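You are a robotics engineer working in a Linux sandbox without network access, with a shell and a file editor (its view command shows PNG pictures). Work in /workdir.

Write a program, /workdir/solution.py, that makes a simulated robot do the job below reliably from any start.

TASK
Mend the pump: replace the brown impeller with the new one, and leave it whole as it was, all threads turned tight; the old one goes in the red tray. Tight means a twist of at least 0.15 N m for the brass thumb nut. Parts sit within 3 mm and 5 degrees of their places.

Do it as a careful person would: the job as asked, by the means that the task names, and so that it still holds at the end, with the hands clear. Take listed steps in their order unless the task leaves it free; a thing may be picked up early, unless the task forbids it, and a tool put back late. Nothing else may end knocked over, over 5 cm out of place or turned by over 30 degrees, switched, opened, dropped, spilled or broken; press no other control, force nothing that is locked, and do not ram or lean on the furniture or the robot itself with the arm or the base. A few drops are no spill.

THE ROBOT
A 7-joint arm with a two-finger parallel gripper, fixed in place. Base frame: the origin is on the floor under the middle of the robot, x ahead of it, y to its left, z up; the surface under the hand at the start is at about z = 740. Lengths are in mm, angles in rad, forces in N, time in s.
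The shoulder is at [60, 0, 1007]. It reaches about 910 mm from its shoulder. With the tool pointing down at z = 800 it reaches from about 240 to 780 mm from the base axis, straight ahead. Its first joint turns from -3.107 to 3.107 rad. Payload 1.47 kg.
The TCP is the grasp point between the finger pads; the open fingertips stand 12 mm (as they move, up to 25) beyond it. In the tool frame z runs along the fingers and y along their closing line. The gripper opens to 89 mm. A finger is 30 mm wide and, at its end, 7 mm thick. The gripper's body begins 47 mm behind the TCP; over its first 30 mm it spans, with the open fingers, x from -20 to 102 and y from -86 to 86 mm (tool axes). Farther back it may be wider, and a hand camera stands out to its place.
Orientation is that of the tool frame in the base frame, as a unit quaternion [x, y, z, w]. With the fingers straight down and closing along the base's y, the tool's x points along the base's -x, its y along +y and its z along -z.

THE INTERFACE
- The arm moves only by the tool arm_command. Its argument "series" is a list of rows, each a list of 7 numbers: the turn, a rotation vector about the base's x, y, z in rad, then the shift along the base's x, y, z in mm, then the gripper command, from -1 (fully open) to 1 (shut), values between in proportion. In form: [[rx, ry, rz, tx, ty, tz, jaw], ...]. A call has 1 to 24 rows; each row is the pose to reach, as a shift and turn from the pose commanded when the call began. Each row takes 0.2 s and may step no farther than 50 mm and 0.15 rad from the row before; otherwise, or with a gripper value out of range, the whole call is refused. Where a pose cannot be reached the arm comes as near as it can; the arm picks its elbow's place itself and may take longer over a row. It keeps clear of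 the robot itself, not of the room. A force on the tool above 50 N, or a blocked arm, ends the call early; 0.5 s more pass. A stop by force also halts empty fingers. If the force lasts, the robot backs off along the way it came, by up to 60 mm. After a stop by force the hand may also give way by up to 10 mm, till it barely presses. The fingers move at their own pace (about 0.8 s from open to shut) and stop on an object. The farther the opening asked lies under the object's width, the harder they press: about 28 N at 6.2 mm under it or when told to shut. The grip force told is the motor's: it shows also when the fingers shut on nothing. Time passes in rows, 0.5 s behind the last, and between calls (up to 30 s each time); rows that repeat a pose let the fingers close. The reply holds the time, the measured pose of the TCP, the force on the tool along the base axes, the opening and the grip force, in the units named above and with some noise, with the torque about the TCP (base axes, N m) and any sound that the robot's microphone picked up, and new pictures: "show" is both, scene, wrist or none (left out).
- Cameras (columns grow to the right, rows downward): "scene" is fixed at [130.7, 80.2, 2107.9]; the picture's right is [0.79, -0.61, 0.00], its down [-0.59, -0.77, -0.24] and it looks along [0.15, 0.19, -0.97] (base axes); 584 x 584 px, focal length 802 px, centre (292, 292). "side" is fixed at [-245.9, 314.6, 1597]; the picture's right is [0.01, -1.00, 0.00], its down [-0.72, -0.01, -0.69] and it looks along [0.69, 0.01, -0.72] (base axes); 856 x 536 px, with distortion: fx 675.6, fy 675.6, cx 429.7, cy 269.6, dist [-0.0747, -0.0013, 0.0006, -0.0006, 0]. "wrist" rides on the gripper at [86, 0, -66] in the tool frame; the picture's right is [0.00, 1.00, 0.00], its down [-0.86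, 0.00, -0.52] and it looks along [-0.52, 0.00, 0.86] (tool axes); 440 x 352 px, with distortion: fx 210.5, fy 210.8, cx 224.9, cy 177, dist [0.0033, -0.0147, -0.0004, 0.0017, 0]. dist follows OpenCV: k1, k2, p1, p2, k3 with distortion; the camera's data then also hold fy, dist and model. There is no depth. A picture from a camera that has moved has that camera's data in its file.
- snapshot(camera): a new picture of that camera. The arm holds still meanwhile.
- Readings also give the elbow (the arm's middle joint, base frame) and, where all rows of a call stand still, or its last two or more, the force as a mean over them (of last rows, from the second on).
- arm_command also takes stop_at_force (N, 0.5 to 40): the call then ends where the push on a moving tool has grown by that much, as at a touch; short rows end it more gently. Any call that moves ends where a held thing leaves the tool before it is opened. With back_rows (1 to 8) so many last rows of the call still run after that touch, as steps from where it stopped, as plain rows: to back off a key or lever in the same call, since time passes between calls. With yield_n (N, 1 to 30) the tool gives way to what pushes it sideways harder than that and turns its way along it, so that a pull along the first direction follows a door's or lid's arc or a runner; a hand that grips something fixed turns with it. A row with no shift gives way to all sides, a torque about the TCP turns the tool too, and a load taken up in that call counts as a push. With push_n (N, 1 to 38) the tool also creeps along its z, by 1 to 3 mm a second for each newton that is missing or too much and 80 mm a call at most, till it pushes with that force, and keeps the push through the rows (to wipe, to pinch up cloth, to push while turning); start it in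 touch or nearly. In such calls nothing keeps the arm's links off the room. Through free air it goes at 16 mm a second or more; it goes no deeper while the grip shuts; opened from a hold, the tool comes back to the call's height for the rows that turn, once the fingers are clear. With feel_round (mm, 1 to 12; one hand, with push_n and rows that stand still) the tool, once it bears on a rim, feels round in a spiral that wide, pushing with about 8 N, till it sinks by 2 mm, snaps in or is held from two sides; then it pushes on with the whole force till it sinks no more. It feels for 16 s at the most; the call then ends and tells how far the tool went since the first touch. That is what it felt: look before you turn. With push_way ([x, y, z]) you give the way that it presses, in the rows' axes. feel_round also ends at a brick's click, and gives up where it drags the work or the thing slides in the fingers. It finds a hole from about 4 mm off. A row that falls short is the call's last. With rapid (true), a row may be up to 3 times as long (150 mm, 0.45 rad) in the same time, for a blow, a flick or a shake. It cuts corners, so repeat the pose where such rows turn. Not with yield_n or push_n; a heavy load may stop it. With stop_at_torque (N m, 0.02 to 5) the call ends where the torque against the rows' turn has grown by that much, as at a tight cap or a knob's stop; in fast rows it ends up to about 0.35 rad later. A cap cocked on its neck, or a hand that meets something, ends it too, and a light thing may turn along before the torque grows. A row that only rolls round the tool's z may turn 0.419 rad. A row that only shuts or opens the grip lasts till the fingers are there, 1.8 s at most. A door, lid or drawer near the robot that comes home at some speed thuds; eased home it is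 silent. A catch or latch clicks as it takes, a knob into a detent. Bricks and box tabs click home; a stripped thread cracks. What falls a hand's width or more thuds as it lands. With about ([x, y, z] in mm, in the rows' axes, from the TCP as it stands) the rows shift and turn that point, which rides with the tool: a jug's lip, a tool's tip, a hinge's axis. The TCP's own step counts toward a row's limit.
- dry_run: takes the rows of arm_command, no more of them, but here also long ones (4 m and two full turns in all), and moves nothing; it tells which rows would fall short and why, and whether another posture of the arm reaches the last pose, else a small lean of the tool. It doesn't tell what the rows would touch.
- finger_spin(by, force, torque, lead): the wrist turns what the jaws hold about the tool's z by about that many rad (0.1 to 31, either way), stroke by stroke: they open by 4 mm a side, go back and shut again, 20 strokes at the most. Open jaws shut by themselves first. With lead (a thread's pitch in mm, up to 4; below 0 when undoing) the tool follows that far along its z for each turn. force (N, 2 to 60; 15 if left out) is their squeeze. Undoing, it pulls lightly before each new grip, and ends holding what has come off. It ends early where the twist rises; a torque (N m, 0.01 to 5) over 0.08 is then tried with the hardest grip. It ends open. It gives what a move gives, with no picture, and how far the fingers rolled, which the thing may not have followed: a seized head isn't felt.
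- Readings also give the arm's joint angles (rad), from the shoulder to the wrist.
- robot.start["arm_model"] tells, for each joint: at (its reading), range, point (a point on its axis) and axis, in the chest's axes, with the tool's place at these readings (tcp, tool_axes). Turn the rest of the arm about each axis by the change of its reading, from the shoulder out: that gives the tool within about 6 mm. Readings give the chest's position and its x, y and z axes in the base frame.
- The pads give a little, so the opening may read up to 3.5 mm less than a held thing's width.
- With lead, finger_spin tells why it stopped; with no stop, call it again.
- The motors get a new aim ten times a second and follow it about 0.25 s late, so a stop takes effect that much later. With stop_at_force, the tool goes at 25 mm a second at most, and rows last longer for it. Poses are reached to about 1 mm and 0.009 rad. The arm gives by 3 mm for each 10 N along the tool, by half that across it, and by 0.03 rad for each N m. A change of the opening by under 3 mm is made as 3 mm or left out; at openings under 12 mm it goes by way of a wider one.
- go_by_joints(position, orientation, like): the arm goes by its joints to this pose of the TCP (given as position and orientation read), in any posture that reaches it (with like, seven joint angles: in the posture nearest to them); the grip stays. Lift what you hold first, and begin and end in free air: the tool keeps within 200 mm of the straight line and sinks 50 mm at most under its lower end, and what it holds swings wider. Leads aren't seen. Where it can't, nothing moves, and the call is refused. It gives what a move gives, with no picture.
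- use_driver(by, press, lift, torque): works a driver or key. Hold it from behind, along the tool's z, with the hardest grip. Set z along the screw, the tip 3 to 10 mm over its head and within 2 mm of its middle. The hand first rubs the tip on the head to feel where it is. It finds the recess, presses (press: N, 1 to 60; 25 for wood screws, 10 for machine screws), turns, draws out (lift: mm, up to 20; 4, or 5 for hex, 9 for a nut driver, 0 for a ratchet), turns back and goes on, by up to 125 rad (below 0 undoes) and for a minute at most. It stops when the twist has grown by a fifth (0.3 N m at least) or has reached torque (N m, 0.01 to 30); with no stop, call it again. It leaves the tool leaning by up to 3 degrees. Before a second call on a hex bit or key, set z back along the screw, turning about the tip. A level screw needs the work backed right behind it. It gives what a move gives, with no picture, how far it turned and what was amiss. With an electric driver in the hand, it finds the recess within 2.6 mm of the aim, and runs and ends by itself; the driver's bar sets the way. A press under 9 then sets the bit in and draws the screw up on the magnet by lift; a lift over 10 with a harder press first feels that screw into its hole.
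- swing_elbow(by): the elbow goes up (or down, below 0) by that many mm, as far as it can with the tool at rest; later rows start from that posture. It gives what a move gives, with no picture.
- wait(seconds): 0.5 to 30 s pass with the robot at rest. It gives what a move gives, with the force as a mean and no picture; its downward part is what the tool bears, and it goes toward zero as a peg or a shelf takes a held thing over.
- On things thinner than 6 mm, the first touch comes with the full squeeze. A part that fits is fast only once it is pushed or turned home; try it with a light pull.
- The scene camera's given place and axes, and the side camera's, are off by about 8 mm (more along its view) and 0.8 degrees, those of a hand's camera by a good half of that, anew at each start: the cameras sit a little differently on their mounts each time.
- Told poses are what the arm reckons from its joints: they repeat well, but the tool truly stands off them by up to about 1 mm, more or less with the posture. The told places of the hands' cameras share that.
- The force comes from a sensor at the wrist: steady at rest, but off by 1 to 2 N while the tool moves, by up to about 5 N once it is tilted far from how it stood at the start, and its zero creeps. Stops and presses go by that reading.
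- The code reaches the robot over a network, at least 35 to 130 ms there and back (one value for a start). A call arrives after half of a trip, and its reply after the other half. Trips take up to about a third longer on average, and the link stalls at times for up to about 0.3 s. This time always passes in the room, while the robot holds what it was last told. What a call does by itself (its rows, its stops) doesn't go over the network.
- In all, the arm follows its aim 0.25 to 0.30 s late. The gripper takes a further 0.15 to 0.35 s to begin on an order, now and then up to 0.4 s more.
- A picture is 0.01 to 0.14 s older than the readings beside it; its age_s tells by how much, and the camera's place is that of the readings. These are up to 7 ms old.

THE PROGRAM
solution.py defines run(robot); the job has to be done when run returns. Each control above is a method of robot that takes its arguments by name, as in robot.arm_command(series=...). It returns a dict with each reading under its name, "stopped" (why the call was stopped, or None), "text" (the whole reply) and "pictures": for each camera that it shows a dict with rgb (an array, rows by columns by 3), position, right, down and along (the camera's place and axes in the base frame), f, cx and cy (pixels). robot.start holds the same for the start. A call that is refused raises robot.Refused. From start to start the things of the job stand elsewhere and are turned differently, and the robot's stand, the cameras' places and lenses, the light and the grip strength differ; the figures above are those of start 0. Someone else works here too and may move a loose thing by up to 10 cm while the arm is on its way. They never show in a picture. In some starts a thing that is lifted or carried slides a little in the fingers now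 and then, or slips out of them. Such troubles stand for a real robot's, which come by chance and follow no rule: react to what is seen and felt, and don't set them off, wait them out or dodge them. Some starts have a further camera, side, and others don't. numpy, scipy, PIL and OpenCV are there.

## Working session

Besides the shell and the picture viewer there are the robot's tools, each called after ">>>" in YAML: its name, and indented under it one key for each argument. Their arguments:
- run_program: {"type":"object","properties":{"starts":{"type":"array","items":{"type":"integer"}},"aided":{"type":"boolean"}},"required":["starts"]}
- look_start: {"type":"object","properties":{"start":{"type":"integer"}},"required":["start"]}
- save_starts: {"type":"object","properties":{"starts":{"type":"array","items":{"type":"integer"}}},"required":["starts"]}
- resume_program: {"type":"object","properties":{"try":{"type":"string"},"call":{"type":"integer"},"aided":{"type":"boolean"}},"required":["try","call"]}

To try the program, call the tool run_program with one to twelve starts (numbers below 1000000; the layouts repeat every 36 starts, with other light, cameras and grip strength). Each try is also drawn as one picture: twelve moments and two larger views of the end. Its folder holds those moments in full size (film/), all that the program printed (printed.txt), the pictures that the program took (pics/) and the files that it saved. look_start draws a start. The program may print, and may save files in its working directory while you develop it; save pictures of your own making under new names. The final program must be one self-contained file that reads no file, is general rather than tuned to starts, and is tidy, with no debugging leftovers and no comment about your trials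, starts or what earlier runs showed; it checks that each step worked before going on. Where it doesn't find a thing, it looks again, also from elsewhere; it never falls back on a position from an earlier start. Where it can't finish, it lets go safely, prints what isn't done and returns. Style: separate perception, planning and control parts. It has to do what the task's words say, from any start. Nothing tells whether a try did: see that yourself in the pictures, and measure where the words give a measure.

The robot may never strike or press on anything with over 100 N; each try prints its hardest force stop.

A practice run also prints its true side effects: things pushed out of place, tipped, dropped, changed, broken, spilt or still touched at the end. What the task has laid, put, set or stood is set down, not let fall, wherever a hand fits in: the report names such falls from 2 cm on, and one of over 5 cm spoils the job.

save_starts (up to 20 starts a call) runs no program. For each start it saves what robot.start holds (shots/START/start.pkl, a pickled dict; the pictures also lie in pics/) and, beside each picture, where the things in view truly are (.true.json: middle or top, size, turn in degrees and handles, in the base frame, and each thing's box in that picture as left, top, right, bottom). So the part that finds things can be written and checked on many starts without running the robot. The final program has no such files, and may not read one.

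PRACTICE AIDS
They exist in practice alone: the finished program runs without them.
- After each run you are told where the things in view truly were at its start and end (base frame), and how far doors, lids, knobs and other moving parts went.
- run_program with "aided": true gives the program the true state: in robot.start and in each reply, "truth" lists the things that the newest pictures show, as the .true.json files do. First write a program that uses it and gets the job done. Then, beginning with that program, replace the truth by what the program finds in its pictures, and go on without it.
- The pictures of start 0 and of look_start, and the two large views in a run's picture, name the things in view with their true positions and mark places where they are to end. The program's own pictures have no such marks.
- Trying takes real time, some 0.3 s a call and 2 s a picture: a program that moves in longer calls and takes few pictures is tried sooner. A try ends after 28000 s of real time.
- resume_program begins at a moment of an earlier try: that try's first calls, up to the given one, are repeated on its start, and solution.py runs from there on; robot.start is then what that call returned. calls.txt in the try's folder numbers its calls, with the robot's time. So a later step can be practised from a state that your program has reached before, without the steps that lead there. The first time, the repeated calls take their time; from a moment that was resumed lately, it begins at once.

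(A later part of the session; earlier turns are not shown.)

View /workdir/dev/v/a.png

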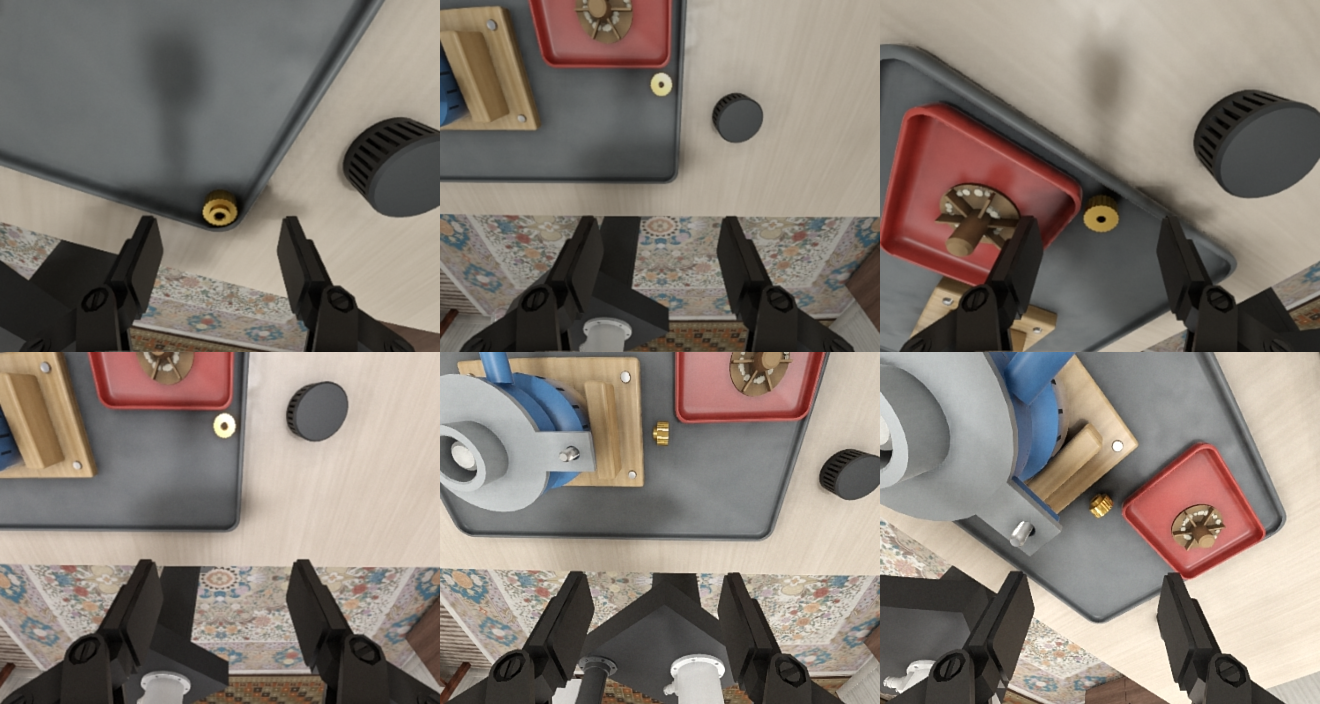

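```bash
cd /workdir; ls; cat dev/build.sh; wc -l src/*; cat src/b_planning.py
```

```text
dev
pics
runs
shots
solution.py
src
src_018
src_023
src_026
src_028
start0
tools_list.py
#!/bin/bash
# build.sh final | build.sh dev [stop_step] [resume_dir resume_step] ; EXTRA=file appends an experiment
cd /workdir
cat src/a_perception.py src/b_planning.py src/c_control.py > dev/sol.py
if [ "$1" = final ]; then cp dev/sol.py solution.py; else
 R=None; [ -n "$3" ] && R="('$3',$4)"
 { cat dev/sol.py; [ -n "$EXTRA" ] && cat $EXTRA; echo; echo "_RESUME=$R; _STOP=${2:-99}"; cat dev/harness.py; } > solution.py
 [ -n "$3" ] && grep "== STEP $4 " runs/$3/trace.txt
fi
python3 -c "import ast;ast.parse(open('/workdir/solution.py').read())" && wc -l dev/sol.py
  649 src/a_perception.py
  223 src/b_planning.py
  845 src/c_control.py
 1717 total


# ======================================================================================
# Planning
# ======================================================================================

WORKTOP = 743.0
WRIST, EYE = np.array([0.0, 0.0, -247.0]), np.array([86.0, 0.0, -66.0])
ROLL_LIMIT = 2.6
LEAN_LIMITS = (-0.52, 1.02)


def bearing(frame):
    """The compass direction from the shoulder to a pose."""
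    return np.arctan2(frame[1, 3] - SHOULDER[1], frame[0, 3] - SHOULDER[0])


def twist(tool):
    """The tool's roll, counted from the direction in which the arm reaches."""
    return wrap(yaw_of(tool) - bearing(tool))


def tool_pose(point, roll, lean=0.0):
    """The tool pointing down, or leaning so that its camera rises."""
    return pose(*point, roll) @ pitch(-lean) @ np.diag([1.0, -1.0, -1.0, 1.0])


def tool_over(frame, height, roll):
    return tool_pose(frame[:3, 3] + (0, 0, height), roll)


def spare_reach(tool):
    """How much farther out the arm could hold the tool in this attitude."""
    x, y, z = apply(np.linalg.inv(tool), SHOULDER) - WRIST
    return 76 + np.sqrt(max(649 ** 2 - z ** 2, 0)) - np.hypot(x, y)


def drawn_in(tool, spare=8.0):
    """The pose itself, or the nearest one on the way to the shoulder that is in reach."""
    inward = -np.array([np.cos(bearing(tool)), np.sin(bearing(tool))])
    for _ in range(6):
        tool = pose(*(inward * np.clip(spare - spare_reach(tool), 0, 80))) @ tool
    return tool


def lifted(tool, height):
    """The pose in reach above this one that is at least at the given height."""
    return drawn_in(raised(tool, max(0.0, height - tool[2, 3])))


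def leaned(tool, spare=16.0):
    """The pose with its fingers leaning outward by as much as it takes to reach it."""
    out, axis = tool.copy(), np.array([np.sin(bearing(tool)), -np.cos(bearing(tool)), 0])
    for angle in np.arange(0, 0.6, 0.02):
        out[:3, :3] = Rotation.from_rotvec(angle * axis).as_matrix() @ tool[:3, :3]
        if spare_reach(out) >= spare:
            break
    return out


def holding(in_hand, frame, roll, period=0.0):
    """The tool's pose that holds a part at `frame`, turned to suit this roll.

    With a period, the part is only turned by whole periods.
    """
    back = np.linalg.inv(in_hand)
    turn = wrap(roll - yaw_of(frame @ back))
    return frame @ pose(yaw=turn - wrap(turn, period) if period else turn) @ back


def glide(start, end, step):
    """Poses from start to end, one a row. The roll keeps away from the wrist's stop."""
    swing = twist(end) - twist(start) + wrap(bearing(end) - bearing(start))
    rest = Rotation.from_matrix((pose(yaw=-swing) @ end)[:3, :3] @ start[:3, :3].T).as_rotvec()
    shift = end[:3, 3] - start[:3, 3]
    rows = np.ceil(max(np.linalg.norm(shift) / step, (abs(swing) + np.linalg.norm(rest)) / 0.14, 1))
    path = []
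    for t in np.arange(1, rows + 1) / rows:
        frame = pose(*(start[:3, 3] + t * shift), t * swing)
        frame[:3, :3] = frame[:3, :3] @ Rotation.from_rotvec(t * rest).as_matrix() @ start[:3, :3]
        path.append(frame)
    return path


def route(start, corner, end, step):
    """Poses from start to end, pausing at the corner and keeping within reach."""
    lead_in = glide(start, corner, step) + [corner] if np.abs(corner - start).max() > 0.5 else []
    path = [drawn_in(tool, 0) for tool in lead_in + glide(corner, end, step)[:-1]] + [end]
    return [tool for a, b in zip([start] + path, path) for tool in glide(a, b, step + 1)]


def clearance(tool, gap, obstacles):
    """How near the hand comes to the obstacle points on its way down; below 0 it hits them."""
    x, y, z = apply(np.linalg.inv(tool), obstacles).T
    hand = [(-15, 15, gap / 2 + 8, fingertip(gap)), (-18, 18, gap / 2 + 19, fingertip(gap) - 18),
            (-18, 18, gap / 2 + 48, -18), (-24, 24, 58, -44), (-32, 32, 58, -75),
            (0, 104, 22, -46), (-60, 0, 22, -68), (-45, 45, 45, -125)]
    return min(np.max([back - x, x - front, np.abs(y) - half, z - tip], 0).min()
               for back, front, half, tip in hand)


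def choose_hold(frame, holds, roll, obstacles):
    """A pose of the tool over `frame` and its opening, from a list of (height, opening).

    The first hold that leaves the hand room wins, at the roll nearest to the given one.
    """
    if spare_reach(tool_over(frame, holds[0][0] + 50, 0)) < 8:
        options = [(leaned(tool_over(frame, height + 3, bearing(frame))), gap)
                   for height, gap in holds]
    else:
        options = [(tool_over(frame, height, roll + 0.2 * k), gap)
                   for height, gap in holds for k in sorted(range(-15, 16), key=abs)]
    return max((option for option in options if abs(twist(option[0])) < ROLL_LIMIT),
               key=lambda option: min(clearance(*option, obstacles), 12))


def upright_lean(in_hand):
    """The lean of the tool that comes nearest to standing its part up, and the tilt then left."""
    lean = 0.25 + wrap(np.arctan2(in_hand[0, 2], -in_hand[2, 2]) - 0.25)
    return np.clip(lean, *LEAN_LIMITS), abs(lean - np.clip(lean, *LEAN_LIMITS))


def choose_righting_hold(part, obstacles):
    """A pose of the tool across a fallen part's axis from which it can be stood up best."""
    body, solids = part.shape.body(part.frame)
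    waist, floor = apply(body, (0, 0, part.waist)), outline(body, solids)[:, 2].min()
    rolls = bearing(body) + 0.2 * np.array(sorted(range(-13, 14), key=abs))
    if np.sin(tilt_of(body)) > 0.15:
        rolls = np.arctan2(body[1, 2], body[0, 2]) + np.array([0, np.pi])
    options = []
    for lean, roll in itertools.product((0, -0.26, 0.26, -0.52, 0.52), rolls):
        depth = min(8, (waist[2] - floor - 15 * abs(np.sin(lean)) - 1.5) / np.cos(lean))
        tool = tool_pose(waist, roll, lean) @ pose(z=depth - fingertip(part.width))
        if depth > -1.5 and abs(twist(tool)) < ROLL_LIMIT:
            room = min(clearance(tool, part.open_gap, obstacles), spare_reach(raised(tool, 50)) - 9)
            left = upright_lean(np.linalg.inv(tool) @ body)[1]
            options.append(((min(room, 5), -round(left, 1), min(room, 20)), tool))
    return max(options, key=lambda option: option[0])[1]


def leaning_margin(ground, spot, roll, lean, obstacles):
    """How much room the hand has to lean over a spot: ample at 1, too little under 0.25."""
    tool = tool_pose(spot + (0, 0, 30), roll, lean)
    wrist = apply(tool, WRIST)
    overhang = np.linspace(0, max(lean / LEAN_LIMITS[0], 0) - max(lean / LEAN_LIMITS[1], 0), 6)
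    beneath = apply(pose(*spot, roll), np.outer(overhang, (120, 0, 0)))
    margin = min(spare_reach(tool) / 60, (np.linalg.norm((wrist - SHOULDER)[:2]) - 280) / 60,
                 (1.75 - abs(bearing(pose(*wrist)))) / 0.3, ground.room_at(beneath).min() / 30)
    if margin < 0.25:
        return margin
    return min(margin, np.linalg.norm(obstacles - wrist, axis=1).min() / 150,
               clearance(tool, 70, obstacles) / 40)


def choose_righting_place(ground, part, near, obstacles):
    """The tool's pose that sets a part down as upright as it can, or None.

    The nearest spot wins where the hand has room for this swing and for the next one.
    """
    lean, left = upright_lean(part.in_hand)
    leans = (lean, LEAN_LIMITS[0] if left > 0.3 else 0.0)
    best, best_margin = None, 0.25
    for spot, inland in ground.spots(35, near, 5):
        free = min(1.0, inland / 120, np.linalg.norm(obstacles - spot, axis=1).min() / 90)
        for roll in bearing(pose(*spot)) + np.array([0.7, -0.7, 1.1, -1.1, 1.5, -1.5, 0.3, -0.3]):
            if free > best_margin:
                margin = min(leaning_margin(ground, spot, roll, way, obstacles) for way in leans)
                if margin > best_margin:
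                    best, best_margin = tool_pose(spot, roll, lean), min(margin, free)
    if best is None:
        return None
    corners = apply(best, [(x, 0, fingertip(part.width)) for x in (-15, 15)])
    lowest = np.vstack([corners, outline(best @ part.in_hand, part.shape.solids)])[:, 2].min()
    return raised(best, best[2, 3] - lowest)


def choose_parking(ground, part, pump, roll, obstacles):
    """A pose for a part on bare ground close to the pump, or None.

    The nearest spot with ample room for the part and the hand wins, else the roomiest.
    """
    edge, near = outline(pose(), part.shape.solids), cKDTree(obstacles[:, :2])
    best, best_margin = None, 0.25
    for spot, inland in ground.spots(part.shape.solids[0, 3] + 6, pump, 3):
        for turn in (0, 0.8, -0.8, 1.4, -1.4) if part.shape.period == np.pi else (0,):
            frame = pose(*spot, yaw_of(pump) + turn)
            tool, rim = tool_over(frame, part.grip_height, roll + turn), apply(frame, edge)
            margin = min(1.0, spare_reach(tool) / 55, inland / 100, ground.room_at(rim).min() / 22)
            if margin > best_margin and abs(twist(tool)) < ROLL_LIMIT:
                margin = min(margin, near.query(rim[:, :2])[0].min() / 40,
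                             clearance(tool, part.open_gap, obstacles) / 30)
                if margin > best_margin:
                    best, best_margin = frame, margin
    return best


def close_poses(frame, height, others):
    """Two places from which the hand camera sees a thing close up, from different sides."""
    obstacles, top = np.vstack([outline(*other) for other in others]), raised(frame, height)
    chosen = []
    for rise, turn in itertools.product((35, 70, 120, 180), (0.7, -0.7, 1.3, -1.3, 0, 1.9, -1.9)):
        tool = drawn_in(tool_over(top, rise, bearing(frame) + turn), 10)
        if (clearance(tool, 70, obstacles) > 10
                and all(abs(twist(tool) - twist(other)) > 1.1 for other in chosen)
                and not any(hidden([top[:3, 3]], apply(tool, EYE), *other) for other in others)):
            chosen.append(tool)
    return chosen[:2]


def hunting_poses(frame, height):
    """Places from which the hand camera looks down on a spot from three sides."""
    return [drawn_in(tool_pose((*frame[:2, 3], height), bearing(frame) + turn) @ pose(x=-back), 12)
            for turn, back in ((1.2, 15), (0, 110), (-1.2, 15))]


def survey_poses(around, height):
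    """Places from which the hand camera looks over the worktop on both sides of a pose."""
    ahead = bearing(around)
    frame = pose(*around[:2, 3], height, ahead)
    return [drawn_in(tool_pose(apply(frame, (out, side, 0)), ahead + turn), 15)
            for out, side, turn in ((-80, 260, -0.9), (-70, 140, -1.3), (-30, 20, -0.3),
                                    (-80, -130, 0.9), (-50, -230, 1.5), (-100, -310, 0.6),
                                    (-160, -410, 0.3))]
```

```bash
cd /workdir; cat src/c_control.py | head -420
```

```text
# ======================================================================================
# Control: the arm
# ======================================================================================

class Mishap(Exception):
    """A step did not go as planned; it may be tried again."""


class Arm:
    """Moves the tool. `aim` is the commanded pose and `tool` the measured one.

    `load` is the width of what the fingers hold, and `sounds` collects what was heard.
    """

    def __init__(self, robot):
        self.robot, self.load, self.sounds = robot, None, ""
        self._read(robot.start)
        self.aim, self.opening = self.tool, self.gap

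    def _read(self, reply):
        self.tool = pose(*reply["position"])
        self.tool[:3, :3] = Rotation.from_quat(reply["orientation"]).as_matrix()
        self.gap, self.stopped, self.text = reply["finger_gap"], reply["stopped"], reply["text"]
        self.short = "out of reach" in self.text
        self.sounds += " ".join(re.findall(r"heard: (.*)", self.text))

    def _call(self, control, **arguments):
        try:
            self._read(control(**arguments))
        except self.robot.Refused as refusal:
            raise Mishap(f"the robot refused a move ({refusal})") from None

    def _check_load(self):
        if self.load is not None and self.gap < self.load - 4:
            self.load = None
            raise Mishap("the part slipped out of the fingers")

    def _send(self, path, **options):
        jaw = float(np.clip(1 - self.opening / 44.5, -1, 1))
        series = [[*Rotation.from_matrix(frame[:3, :3] @ self.aim[:3, :3].T).as_rotvec().tolist(),
                   *(frame[:3, 3] - self.aim[:3, 3]).tolist(), jaw] for frame in path]
        self._call(self.robot.arm_command, series=series, **options)
        if self.stopped and "row's line" in self.stopped:
            way = path[-1][:3, 3] - self.aim[:3, 3]
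            share = (self.tool[:3, 3] - self.aim[:3, 3]) @ way / max(way @ way, 1e-9)
            self.aim = pose(*(share * way)) @ self.aim
        else:
            self.aim = self.tool if self.stopped or self.short or "push_n" in options else path[-1]
        self._check_load()

    def follow(self, path, **options):
        """Goes through the poses, one a row, as far as it reaches. False if it met something."""
        for k in range(0, len(path), 24):
            self._send(path[k:k + 24], **options)
            if self.stopped or self.short:
                break
        return not self.stopped

    def move(self, target, step=30.0, by_way_of=None, **options):
        """Goes to a pose through free air."""
        corner = self.aim if by_way_of is None else by_way_of
        for slack in (3, 3, 4, 8):
            if not self.follow(route(self.aim, corner, target, step), **options):
                raise Mishap("the hand met something on its way")
            turn = Rotation.from_matrix(target[:3, :3] @ self.tool[:3, :3].T).magnitude()
            if np.linalg.norm(target[:3, 3] - self.tool[:3, 3]) < slack and turn < 0.012 * slack:
                return
            corner = self.aim = self.tool
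        raise Mishap("the arm fell short of a pose")

    def rise(self, height, step=10.0, **options):
        """Goes straight up, or down if negative. Tells whether it went all the way."""
        return self.follow(glide(self.aim, raised(self.aim, height), step), **options)

    def touch(self, depth, force=3.0, step=1.0):
        """Creeps down by at most `depth`. Tells whether it met something."""
        return not self.rise(-depth, step, stop_at_force=force)

    def push(self, force, rows=12, **options):
        self._send([self.aim] * rows, push_n=force, **options)

    def open(self, gap):
        self.load = None
        if abs(gap - self.opening) > 1:
            self.opening = gap
            self._send([self.aim])

    def grip(self, width):
        self.open(width - 12)
        if not -3.5 < self.gap - width < 1.5:
            raise Mishap(f"the fingers closed to {self.gap:.1f} mm, not on the part")
        self.load = width

    def screw(self, turns, pitch, **options):
        """Turns the gripped nut, clockwise if positive. Returns the turns made.

        The fingers end open, unless the nut has come off its thread.
        """
        self._call(self.robot.finger_spin, by=float(np.clip(2 * np.pi * turns, -31, 31)),
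                   lead=float(np.sign(turns) * pitch), force=30, **options)
        self.aim = self.tool
        if "come off" not in self.text:
            self.load, self.opening = None, self.gap
        return float(re.search(r"fingers rolled: (\S+)", self.text).group(1)) / (2 * np.pi)

    def straighten(self, target):
        """Goes to a pose by the joints, with the elbow upright; failing that, in a line."""
        try:
            self._call(self.robot.go_by_joints, position=target[:3, 3].tolist(),
                       orientation=Rotation.from_matrix(target[:3, :3]).as_quat().tolist(),
                       like=[float(bearing(target)), 0.2, 0, 1.7, 0, 1.2, float(-twist(target))])
        except Mishap:
            self.move(target)
        self.aim = self.tool if self.stopped else target
        self._check_load()

    def picture(self, camera):
        return self.robot.snapshot(camera=camera)["pictures"][camera]


# ======================================================================================
# Control: what is where
# ======================================================================================

class Thing:
    """Something on the worktop. `frame` is its pose, None until it is found.

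    `rests` are its shapes in all the ways that it can lie, and `shape` is the present one.
    It is `astray` while it may lie in any of them. `blanks` are the places where it seemed
    to be from afar, but not from close up.
    """

    def __init__(self, name, rests):
        self.name, self.rests, self.shape = name, rests, rests[0]
        self.frame, self.state, self.astray, self.blanks = None, "loose", False, []

    @property
    def tipped(self):
        return self.shape is not self.rests[0]

    def place(self, seen):
        self.frame, self.shape = seen.frame, seen.shape if self.astray else self.shape


class Part(Thing):
    """A part of the pump: "fitted" at its `seat`, "held" in the hand or "loose".

    Upright, it is gripped across its `neck`, with the TCP `grip_height` above its foot;
    tipped, across its widest part. On its way onto the pump it can first touch `entry`
    above its seat. A fitted part that is not yet home stands `proud` above its seat.
    """

    def __init__(self, name, rests, seat, neck, grip_height, entry, state="fitted"):
        super().__init__(name, rests)
        self.seat, self.neck, self.grip_height = np.array(seat, float), neck, grip_height
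        self.entry, self.state, self.in_hand, self.proud = entry, state, None, 0.0

    @property
    def width(self):
        return 2 * self.shape.solids[0, 3] if self.tipped else self.neck

    @property
    def open_gap(self):
        return self.width + 13

    @property
    def waist(self):
        """Where along its axis the pads bear."""
        upright = self.grip_height - fingertip(self.neck) + 8
        return self.shape.solids[0, 5:].mean() if self.tipped else upright

    def holds(self):
        """Heights of the TCP and openings for picking the part up, the best first."""
        highest = self.shape.height + fingertip(self.width) - 9
        return [(self.grip_height, self.open_gap), (self.grip_height, self.width + 8),
                (max(self.grip_height, highest), self.width + 8)]


class Bench:
    """Keeps track of the things with the hand camera."""

    def __init__(self, arm):
        self.arm, self.mount, self.ground, self.views = arm, pose(), None, []
        self.bumps = np.zeros((0, 3))
        top = RIM_Z + COVER_THICK
        self.pump, self.tray = Thing("pump", [PUMP]), Thing("red tray", [RED_TRAY])
        self.strainer = Part("strainer", STRAINER_RESTS, (0, 0, top), 52, 32, 19)
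        self.nuts = [Part("thumb nut", NUT_RESTS, (x, 0, top), 23, 29, STUD_TOP - top)
                     for x in (STUD_X, -STUD_X)]
        self.cover = Part("cover", [COVER], (0, 0, RIM_Z), 34, 33, STUD_TOP - RIM_Z)
        self.old = Part("brown impeller", OLD_RESTS, (0, 0, 104.5), 16, 39.5, 19)
        self.new = Part("new impeller", NEW_RESTS, (0, 0, 104.5), 16, 39.5, 19, "loose")
        self.parts = [self.strainer, *self.nuts, self.cover, self.old, self.new]

    # ---- What is known

    def shape_of(self, thing):
        shape = thing.shape
        for part in self.parts if thing is self.pump else ():
            if part.state == "fitted":
                shape = shape.carrying(part.shape, part.seat + (0, 0, part.proud))
        return shape

    def seat_of(self, part):
        return self.pump.frame @ pose(*part.seat)

    def standing(self, but=None):
        return [thing for thing in (self.pump, self.tray, *self.parts)
                if thing.state == "loose" and thing.frame is not None and thing is not but]

    def held(self):
        return next((part for part in self.parts if part.state == "held"), None)

    def others(self, but=None):
        return [self.shape_of(thing).body(thing.frame) for thing in self.standing(but)]

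    def obstacles(self, but=None):
        return np.vstack([self.bumps] + [outline(*other) for other in self.others(but)])

    def on_worktop(self, frame):
        return pose(*frame[:2, 3], self.pump.frame[2, 3] - 3, yaw_of(frame))

    def on_table(self, points):
        return self.ground.inland[self.ground.cells(points)] > 0

    def haunts(self, thing, around, radius):
        """In which shapes and where to search for a thing."""
        def on_base(points):
            return (np.abs(apply(np.linalg.inv(self.pump.frame), points)[:, :2]) < BASE).all(1)

        def beside_base(points):
            return self.on_table(points) & ~on_base(points)

        if not thing.astray:
            return [(self.shape_of(thing), around, radius, None)]
        return [(shape, *zone) for shape in thing.rests for zone in (
            (self.on_worktop(around), radius, beside_base),
            (raised(self.pump.frame, BASE_TOP), 110, on_base),
            (raised(self.pump.frame, RIM_Z + COVER_THICK), STUD_X + 15, None))]

    def lose(self, part):
        """Notes that a part has come to rest somehow, somewhere under the hand."""
        part.state, part.astray, part.shape = "loose", True, part.rests[0]
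        part.frame = self.on_worktop(self.arm.tool @ part.in_hand)
        if apart(part.frame, self.pump.frame) < 120:
            part.frame = raised(part.frame, self.shape_of(self.pump).height)

    def unclaimed(self, thing, sightings):
        """The best of the sightings that is not at a blank or where another part stands."""
        places = thing.blanks + [other.frame for other in self.standing(thing)
                                 if other in self.parts and thing in self.parts]
        places += [self.seat_of(twin) for twin in self.parts
                   if twin.state == "fitted" and twin.rests is thing.rests]
        return next((seen for seen in best_first(sightings) if seen.score > SEEN
                     and all(apart(seen.frame, place) > 15 for place in places)), None)

    # ---- Getting about

    def square_roll(self):
        """The roll at which the fingers close along the pump's ears."""
        pump = self.pump.frame
        return bearing(pump) + wrap(yaw_of(pump) + np.pi / 2 - bearing(pump), np.pi)

    def travel_height(self):
        part = self.held()
        hang = 25 if part is None else outline(part.in_hand, part.shape.solids)[:, 2].max()
        return max(outline(*other)[:, 2].max() for other in self.others()) + hang + 22

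    def travel(self, target):
        """Goes over everything to a pose, and feels its way on the last leg down."""
        arm, height = self.arm, self.travel_height()
        arm.move(lifted(target, height), 30 if self.held() else 45, lifted(arm.aim, height))
        if target[2, 3] < height - 1:
            arm.move(target, 6, stop_at_force=12)

    def settle(self):
        """Rises clear of everything and brings the elbow upright."""
        arm, height = self.arm, self.travel_height()
        top = lifted(arm.aim, height + 40)
        arm.follow(route(arm.aim, raised(arm.aim, min(20, top[2, 3] - arm.aim[2, 3])), top, 20))
        if arm.tool[2, 3] < height - 5:
            arm.move(top, 20)
        arm.straighten(drawn_in(tool_pose(top[:3, 3], self.square_roll()), 20))

    # ---- Looking

    def look(self):
        arm, part = self.arm, self.held()
        hand = [(arm.tool, finger_solids(arm.gap))]
        hand += [] if part is None else [(arm.tool @ part.in_hand, part.shape.solids)]
        return View(arm.picture("wrist"), self.mount, hand)

    def overhead(self, frame, roll, back=60.0):
        """Looks at a pose from the travel height, with the camera nearly straight above it."""
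        tool = tool_pose((*frame[:2, 3], self.travel_height()), roll) @ pose(x=-back)
        self.travel(drawn_in(tool, 12))
        return self.look()

    def spot(self, thing, view):
        """The best sighting of a thing in one view, at or near its last place."""
        shape, others = self.shape_of(thing), self.others(thing)
        found = [fit([view], shape, thing.frame, sliding(shape), others)]
        if found[0].score < SURE:
            found += search(view, shape, thing.frame, 140, self.on_table, others,
                            rise=0 if thing is self.pump else 4)
        return self.unclaimed(thing, found)

    def pick_out(self, thing, views, around, radius):
        """The best sighting of a thing in several views, within `radius` of a pose."""
        others = self.others(thing)
        return self.unclaimed(thing, [seen for haunt in self.haunts(thing, around, radius)
                                      for seen in locate(views, *haunt, others, thing.astray)])

    def refresh(self, view, but=None):
        """Follows the things that ought to show in this view and have been moved."""
        for thing in self.standing(but):
            if judge([view], self.shape_of(thing), thing.frame, self.others(thing)).shown > 0.35:
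                seen = self.spot(thing, view)
                if seen and seen.score > SURE and apart(seen.frame, thing.frame) > 3:
                    thing.place(seen)

    def looks(self, tools):
        """Views from these poses of the tool."""
        views = []
        for tool in tools:
            self.travel(tool)
            views.append(self.look())
        return views

    def survey(self, wanted):
        """Looks over the whole worktop for these things and for bare ground."""
        level = self.on_worktop(self.pump.frame)
        views = self.looks(survey_poses(level, self.travel_height() + 60))
        self.ground = self.ground or Ground(level)
        self.ground.add(views, self.others())
        views, self.views = self.views + views, []
        for thing in wanted:
            seen = self.pick_out(thing, views, level, SPAN)
            if seen is None:
                thing.blanks = []
                raise Mishap(f"the {thing.name} is not to be seen")
            thing.place(seen)

    def sight(self, thing):
        """Finds a thing anew from above. Returns the view that shows it."""
        misses = 0
        for _ in range(7):
            view = self.overhead(thing.frame, self.square_roll() + (0, 0.7, -0.7)[misses % 3])
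            self.refresh(view, thing)
            seen = self.spot(thing, view)
            if seen:
                moved = apart(seen.frame, thing.frame)
                thing.place(seen)
                if moved < 8:
                    return view
            else:
                misses += 1
                if misses == 3:
                    thing.astray = thing in self.parts
                    self.hunt(thing)
        raise Mishap(f"the {thing.name} is not to be seen")

    def hunt(self, thing):
        """Looks for a thing from three sides of its last place, then all over the worktop."""
        views = self.looks(hunting_poses(thing.frame, self.travel_height()))
        seen = self.pick_out(thing, views, thing.frame, 200)
        if seen and seen.score > SURE:
            thing.place(seen)
        else:
            self.views = views
            self.survey([thing])

    def examine(self, part):
        """Finds a part that is astray, and tells from close up how it lies."""
        self.arm.open(70)
        self.hunt(part)
        views = [self.overhead(part.frame, self.square_roll())]
        self.refresh(views[0], part)
        others = self.others(part)
        views += self.looks(close_poses(part.frame, part.shape.height, others))
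        seen = tell_rest(views, part.rests, part.frame, others) if views[1:] else None
        if seen is None or seen.evidence <= 0:
            part.blanks.append(part.frame)
            raise Mishap(f"the {part.name} is not where it was")
        part.blanks = []
        part.place(seen)

    def measure_pump(self):
        """Fits the pump closely from where the hand is, above all its rim. Returns the view."""
        view, pump = self.look(), self.pump
        seen = fit([view], self.shape_of(pump), pump.frame, (20, 20, 0.3, 0.003, 0.003, 0.2),
                   self.others(pump), pivot=raised(pump.frame, RIM_Z))
        if seen.score < SEEN or apart(seen.frame, pump.frame) > 8:
            raise Mishap("the pump is not where it was")
        middle = apply(seen.frame, (0, 0, RIM_Z))
        pump.frame = pose(*middle[:2], pump.frame[2, 3], yaw_of(seen.frame))
        return view

    def measure_held(self, part, view):
        """Fits how the part sits in the fingers, where it may have slid."""
        tool, view.hand = self.arm.tool, view.hand[:1]
        frame, pads = tool @ part.in_hand, tool @ pose(z=15)
        turn = 1.0 if part.shape.period else 0.0
        seen = fit([view], part.shape, frame, (0.5, 0.3, 0.2, 0, 0, turn / 50), (), (2, 1.5), pads)
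        slid = best_first(fit([view], part.shape, start, (2, 0.3, 2, 0, 0, turn / 12), (),
                              (8, 6, 4, 3, 2, 1.5), pads)
                          for start in (frame, raised(frame, -3), raised(frame, -6)))[0]
        seen = slid if slid.edges > seen.edges + 0.1 else seen
        if tilt_of(frame) > 0.05 or seen.edges < SEEN:
            raise Mishap(f"the {part.name} sits askew in the fingers")
        part.in_hand = np.linalg.inv(tool) @ seen.frame

    def find_pump(self):
        """Finds the pump roughly: in the fixed cameras, else by sweeping the hand camera."""
        arm, shape = self.arm, self.shape_of(self.pump)
        scene = View(arm.picture("scene"))
        eye, along = scene.camera[:3, 3], scene.camera[:3, 2]
        middle = pose(*(eye + along * (WORKTOP - eye[2]) / along[2]))
```

```bash
cd /workdir; cat src/c_control.py | tail -n +421
```

```text
        views = [scene] + [View(arm.picture(name)) for name in arm.robot.start["pictures"]
                           if name == "side"]
        for tool in [None] + survey_poses(middle, WORKTOP + 330):
            if tool is not None:
                arm.straighten(tool)
                views = [self.look(), View(arm.picture("scene"))]
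            for view in views:
                found = search(view, shape, middle, 700, rise=15)
                if found and found[0].score > SEEN:
                    frame = found[0].frame
                    self.pump.frame = pose(*frame[:2, 3], WORKTOP, yaw_of(frame))
                    return
        raise Mishap("the pump is not to be seen")

    def calibrate(self):
        """Measures the pump and the hand camera's mount from several sides and by a touch."""
        arm, pump, shape = self.arm, self.pump, self.shape_of(self.pump)
        ahead, self.mount, views, frames = bearing(pump.frame), pose(), [], []
        arm.open(89)
        arm.straighten(drawn_in(tool_over(pump.frame, 290, ahead + 1.2) @ pose(x=-40), 20))
        for turn, back, height in ((1.2, 40, 270), (1.9, 0, 215), (0.7, 55, 210), (-0.6, 0, 230),
                                   (-1.9, 45, 215), (-1.0, 10, 205), (0, 20, 210)):
            self.travel(drawn_in(tool_over(pump.frame, height, ahead + turn) @ pose(x=-back), 12))
            view = self.look()
            found = search(view, shape, pump.frame, 30 if views else 160, rise=10, keep=3)
            if found and found[0].score > SURE:
                views.append(view)
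                frames.append(found[0].frame)
                pump.frame = found[0].frame
        if len(views) < 4:
            raise Mishap("the pump is not where it was")
        height = np.median([frame[2, 3] for frame in frames])
        pump.frame = calibrate(views, shape, frames, height)[1].frame
        arm.open(0)
        top = drawn_in(tool_over(pump.frame, shape.height + fingertip(0) + 16, ahead), 6)
        self.travel(top)
        if not arm.touch(32, 2.5, 1.5):
            raise Mishap("the top of the pump was not felt")
        height = arm.tool[2, 3] - fingertip(0) - shape.height
        arm.move(top)
        mount, seen = calibrate(views, shape, frames, height)
        if seen.edges < SURE:
            raise Mishap("the views of the pump disagree")
        self.mount, pump.frame, self.views = mount, seen.frame, views


# ======================================================================================
# Control: the job
# ======================================================================================

PITCH = 1.0
THREAD = 6.0
TIGHT = 0.25


class Repair:
    """The steps of the job. Each one can be called again after a mishap."""

    def __init__(self, robot):
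        self.arm = Arm(robot)
        self.bench = Bench(self.arm)
        self.dragged = np.zeros(3)

    def steps(self):
        bench = self.bench
        return [("find the pump", self.find_pump),
                ("find the new impeller and the red tray", bench.survey, [bench.new, bench.tray]),
                ("take off the strainer", self.take_off, bench.strainer),
                ("take off the first nut", self.take_off, bench.nuts[0]),
                ("take off the second nut", self.take_off, bench.nuts[1]),
                ("take off the cover", self.take_off, bench.cover),
                ("put the brown impeller in the red tray", self.scrap, bench.old),
                ("press on the new impeller", self.press_on, bench.new),
                ("put on the cover", self.put_on, bench.cover),
                ("screw on the second nut", self.screw_on, bench.nuts[1]),
                ("screw on the first nut", self.screw_on, bench.nuts[0]),
                ("put the pump back in its place", self.push_back),
                ("press on the strainer", self.press_on, bench.strainer),
                ("see that the brown impeller is in the red tray", self.scrap, bench.old)]

    def find_pump(self):
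        self.bench.find_pump()
        self.bench.calibrate()

    # ---- Taking hold

    def grasp(self, part, frame, tool):
        """Comes down from just above a part whose pose is known and closes on it."""
        arm = self.arm
        arm.move(raised(tool, part.shape.height + fingertip(arm.gap) + 4
                        - (tool[2, 3] - frame[2, 3])), 6, stop_at_force=8)
        if arm.touch(arm.aim[2, 3] - tool[2, 3], 5, 3):
            if arm.tool[2, 3] - fingertip(arm.gap) > frame[2, 3] + part.shape.height - 7:
                tips = [(0, side * (arm.gap / 2 + 4), fingertip(arm.gap)) for side in (-1, 1)]
                self.bench.bumps = np.vstack([self.bench.bumps, apply(arm.tool, tips)])
                raise Mishap(f"the fingers met something on their way to the {part.name}")
            arm.rise(1)
        arm.grip(part.width)
        part.in_hand = np.linalg.inv(arm.tool) @ frame @ part.shape.rest
        part.in_hand[1, 3] = 0

    def grasp_fitted(self, part):
        arm, bench = self.arm, self.bench
        arm.open(part.open_gap)
        bench.sight(bench.pump)
        hover = part.proud + part.shape.height + fingertip(part.open_gap) + 18
        bench.travel(drawn_in(tool_over(bench.seat_of(part), hover, bench.square_roll())))
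        bench.measure_pump()
        frame = raised(bench.seat_of(part), part.proud)
        self.grasp(part, frame, tool_over(frame, part.grip_height, bench.square_roll()))

    def stand_up(self, part):
        """Turns a part that is astray, a swing at a time, until it stands upright and free."""
        arm, bench = self.arm, self.bench
        for _ in range(6):
            bench.examine(part)
            obstacles = bench.obstacles(part)
            hold = choose_hold(part.frame, part.holds(), bench.square_roll(), obstacles)
            if not part.tipped and tilt_of(part.frame) < 0.07 and clearance(*hold, obstacles) > 2:
                part.frame, part.astray = pose(*part.frame[:3, 3], yaw_of(part.frame)), False
                return
            tool = choose_righting_hold(part, obstacles)
            arm.open(part.open_gap)
            bench.travel(raised(tool, part.shape.height + 15))
            self.grasp(part, part.frame, tool)
            part.state = "held"
            arm.rise(15, 5)
            self.park(part)
        raise Mishap(f"the {part.name} does not stand up")

    def pick_up(self, part):
        """Finds a loose part, measures it from two places and lifts it."""
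        arm, bench = self.arm, self.bench
        views = [] if part.astray else [bench.sight(part)]
        if part.astray:
            self.stand_up(part)
            views = [bench.sight(part)]
        roll = bench.square_roll()
        if part.shape.period:
            roll += wrap(yaw_of(part.frame) - yaw_of(bench.pump.frame), part.shape.period)
        tool, gap = choose_hold(part.frame, part.holds(), roll, bench.obstacles(part))
        hold = np.linalg.inv(pose(*part.frame[:3, 3])) @ tool
        arm.open(gap)
        bench.travel(raised(tool, part.shape.height + fingertip(gap) + 20 - hold[2, 3]))
        views.append(bench.look())
        others = bench.others(part)
        seen = fit(views, part.shape, part.frame, sliding(part.shape, rise=8), others,
                   (8, 5, 3, 2, 1.5))
        if judge(views[1:], part.shape, seen.frame, others).score < SEEN:
            raise Mishap(f"the {part.name} is not where it was")
        part.frame = seen.frame
        self.grasp(part, part.frame, pose(*part.frame[:3, 3]) @ hold)
        part.state = "held"
        arm.rise(15, 5)

    # ---- Letting go

    def set_down(self, part, tool):
        """Lowers the held part until it stands, near this pose of the tool, and lets go."""
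        arm = self.arm
        self.bench.travel(raised(tool, 20))
        if not arm.touch(32, 2.5, 1.5):
            raise Mishap(f"nothing bears the {part.name} there")
        frame = arm.tool @ part.in_hand
        if part.astray:
            arm.rise(1)
        arm.open(part.open_gap)
        part.state, part.frame = "loose", pose(*frame[:3, 3], yaw_of(frame))
        if part.astray:
            self.bench.lose(part)
        arm.rise(part.shape.height + 12)
        if part.astray:
            self.bench.settle()

    def parking(self, part):
        """The tool's pose for putting a part down, or None. The cover's place is kept free."""
        bench = self.bench
        pump, roll, obstacles = bench.pump.frame, bench.square_roll(), bench.obstacles()
        if part.astray:
            return choose_righting_place(bench.ground, part, self.arm.aim, obstacles)
        spot = None
        if bench.cover.state == "fitted":
            kept = choose_parking(bench.ground, bench.cover, pump, roll, obstacles)
            if kept is not None:
                spot = choose_parking(bench.ground, part, pump, roll,
                                      np.vstack([obstacles, outline(kept, COVER.solids)]))
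        if spot is None:
            spot = choose_parking(bench.ground, part, pump, roll, obstacles)
        if spot is None:
            return None
        return holding(part.in_hand, spot, roll + yaw_of(spot) - yaw_of(pump))

    def park(self, part):
        bench, tool = self.bench, None
        for _ in range(4):
            last, tool = tool, self.parking(part)
            if tool is None:
                bench.survey([])
                raise Mishap(f"there is no room to put the {part.name} down")
            if last is not None and apart(tool, last) < 25:
                break
            bench.refresh(bench.overhead(tool, yaw_of(tool), 0))
        try:
            self.set_down(part, tool)
        except Mishap:
            if self.arm.load is not None:
                bench.ground.forbid(tool, 25)
            raise

    def in_tray(self, part):
        bench = self.bench
        bench.sight(bench.tray)
        bench.sight(part)
        offset = apply(np.linalg.inv(bench.tray.frame), part.frame[:3, 3])
        return (np.abs(offset[:2]) < (42, 27)).all() and not part.astray

    def scrap(self, part):
        bench = self.bench
        if part.state == "loose" and not part.astray and self.in_tray(part):
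            return
        self.free(part)
        bench.sight(bench.tray)
        tray = bench.tray.frame
        shortfall = max(0.0, 25 - spare_reach(tool_over(tray, 60, 0)))
        toward = apply(np.linalg.inv(tray), SHOULDER)[:2]
        offset = np.clip(toward / np.linalg.norm(toward) * shortfall, (-22, -9), (22, 9))
        tool, _ = choose_hold(tray @ pose(*offset, 4), [(part.in_hand[2, 3], part.open_gap)],
                              bench.square_roll(), bench.obstacles(bench.tray))
        self.set_down(part, tool)
        if not self.in_tray(part):
            raise Mishap(f"the {part.name} is not in the red tray")

    # ---- Taking apart

    def take_off(self, part):
        self.free(part)
        self.park(part)

    def free(self, part):
        """Gets a part into the hand, off the pump or from where it lies."""
        arm, bench = self.arm, self.bench
        if part.state == "held" and part.astray:
            self.park(part)
        if part.state == "loose":
            self.pick_up(part)
        if part.state == "fitted":
            if part in bench.nuts:
                self.unscrew(part)
            else:
                self.grasp_fitted(part)
            if not arm.rise(part.entry - part.proud + 5, 1.5, stop_at_force=40):
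                raise Mishap(f"the {part.name} does not come off")
            part.state = "held"
            if part in bench.nuts:
                bench.settle()

    def unscrew(self, nut):
        self.draw_near()
        self.grasp_fitted(nut)
        for _ in range(5):
            nut.proud -= PITCH * self.arm.screw(-5, PITCH)
            nut.proud = min(nut.proud, THREAD)
            if self.arm.load is not None:
                return
            self.arm.grip(nut.width)
        raise Mishap("a thumb nut does not come off")

    def drag(self, shift):
        """Slides the pump over the worktop by the spigot of its cover."""
        arm, bench = self.arm, self.bench
        self.grasp_fitted(bench.cover)
        start = arm.tool[:3, 3]
        arm.follow(glide(arm.aim, pose(*shift) @ arm.aim, 1.5), stop_at_force=20)
        went = (arm.tool[:3, 3] - start) * (1, 1, 0)
        self.dragged, bench.pump.frame = self.dragged + went, pose(*went) @ bench.pump.frame
        arm.open(bench.cover.open_gap)
        arm.rise(25)

    def draw_near(self):
        """Brings the pump nearer if one of its nuts is out of reach."""
        bench = self.bench
        tools = [tool_over(bench.seat_of(nut), nut.grip_height + 20, 0) for nut in bench.nuts]
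        shift = max((drawn_in(tool, 18)[:3, 3] - tool[:3, 3] for tool in tools), key=np.linalg.norm)
        if np.linalg.norm(shift) > 8:
            self.drag(shift)

    def push_back(self):
        if np.linalg.norm(self.dragged) > 3:
            self.drag(-self.dragged)

    # ---- Putting together

    def seating_pose(self, part, height):
        """The tool's pose that holds the part this high over its seat."""
        return holding(part.in_hand, raised(self.bench.seat_of(part), height),
                       self.bench.square_roll(), part.shape.period)

    def above_seat(self, part):
        return (self.arm.tool @ part.in_hand)[2, 3] - self.bench.seat_of(part)[2, 3]

    def insert(self, part):
        """Picks a part up afresh, finds its way onto the pump and lowers it till it bears."""
        arm, bench = self.arm, self.bench
        if part.state == "held":
            self.park(part)
            part.astray = True
        if part in bench.nuts:
            self.draw_near()
        self.pick_up(part)
        bench.sight(bench.pump)
        bench.travel(self.seating_pose(part, part.entry + 10))
        bench.measure_held(part, bench.measure_pump())
        for offset in [(0, 0), *arc(0, 0, 0, 0.9, 5)[::-1, :2]]:
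            arm.move(pose(*offset) @ self.seating_pose(part, part.entry + 2.5))
            arm.touch(part.entry + 5)
            if self.above_seat(part) < part.entry - 2.5:
                return
        arm.push(8, 5, feel_round=4)
        if self.above_seat(part) > part.entry - 2.5:
            raise Mishap(f"the {part.name} did not find its way")

    def leave(self, part, proud):
        self.arm.open(part.open_gap)
        part.state, part.proud = "fitted", proud
        self.arm.rise(part.shape.height + 8, 5)

    def put_on(self, part):
        self.insert(part)
        if self.above_seat(part) > 1:
            self.arm.push(6, yield_n=2)
        if self.above_seat(part) > 2.5:
            raise Mishap(f"the {part.name} does not go down")
        self.leave(part, 0.0)

    def press_on(self, part):
        """Sets a push fit on its place, then presses it home with the shut fingers."""
        arm, bench = self.arm, self.bench
        if part.state != "fitted":
            arm.sounds = ""
            self.insert(part)
            arm.push(8, yield_n=2)
            if self.above_seat(part) > part.entry - 5:
                raise Mishap(f"the {part.name} does not go down")
            self.leave(part, max(0.0, self.above_seat(part)))
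        else:
            bench.sight(bench.pump)
        top = tool_over(bench.seat_of(part), part.shape.height + fingertip(0), bench.square_roll())
        arm.open(0)
        arm.move(raised(top, part.proud + 6), 6, stop_at_force=8)
        if not arm.touch(part.proud + 10):
            raise Mishap(f"the {part.name} was not felt")
        for force in (12, 25, 38):
            if "snap" not in arm.sounds:
                arm.push(force)
        if "snap" not in arm.sounds:
            arm.rise(-22, 1)
        part.proud = arm.tool[2, 3] - top[2, 3]
        bench.settle()
        if part.proud > 2.5:
            self.free(part)
            raise Mishap(f"the {part.name} does not go home")
        part.proud = 0.0

    def screw_on(self, nut):
        """Sets a nut on its stud and turns it down until it is tight."""
        arm, bench = self.arm, self.bench
        if nut.state != "fitted":
            self.insert(nut)
            if self.above_seat(nut) < THREAD / 2:
                raise Mishap("a thumb nut slides down its stud")
            self.leave(nut, THREAD)
        self.grasp_fitted(nut)
        left, tight = nut.proud, False
        for _ in range(6):
            if not tight and left > -2.5:
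                left -= PITCH * arm.screw((left + 3) / PITCH, PITCH, torque=TIGHT)
                nut.proud, tight = max(left, 0.0), "torque asked" in arm.text
        arm.open(nut.open_gap)
        bench.settle()
        if not tight or left > 2:
            nut.proud = nut.proud if tight else THREAD / 2
            self.free(nut)
            raise Mishap("a thumb nut does not run down its thread")
        nut.proud = 0.0

    # ---- Mishaps

    def recover(self):
        """Makes the hand safe after a mishap, so that the step can begin anew."""
        arm, bench = self.arm, self.bench
        part = bench.held()
        if part is not None and arm.load is None:
            bench.lose(part)
        if bench.held() is None and arm.gap > 5:
            arm.open(min(89, max(arm.opening, arm.gap + 8)))
        if bench.pump.frame is not None:
            bench.settle()

    def attempt(self, name, step, *arguments):
        for tries in range(10):
            try:
                if tries:
                    self.recover()
                step(*arguments)
                return True
            except Mishap as mishap:
                print(f"While trying to {name}: {mishap}.")
        return False

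    def finish(self):
        """Puts down what is still in the hand and draws the hand clear."""
        self.recover()
        if self.bench.held() is not None:
            self.park(self.bench.held())
            self.bench.settle()


def run(robot):
    repair = Repair(robot)
    steps = repair.steps()
    for k, step in enumerate(steps):
        if not repair.attempt(*step):
            print("Not done:", "; ".join(name for name, *_ in steps[k:]))
            break
    repair.attempt("draw the hand clear", repair.finish)
```

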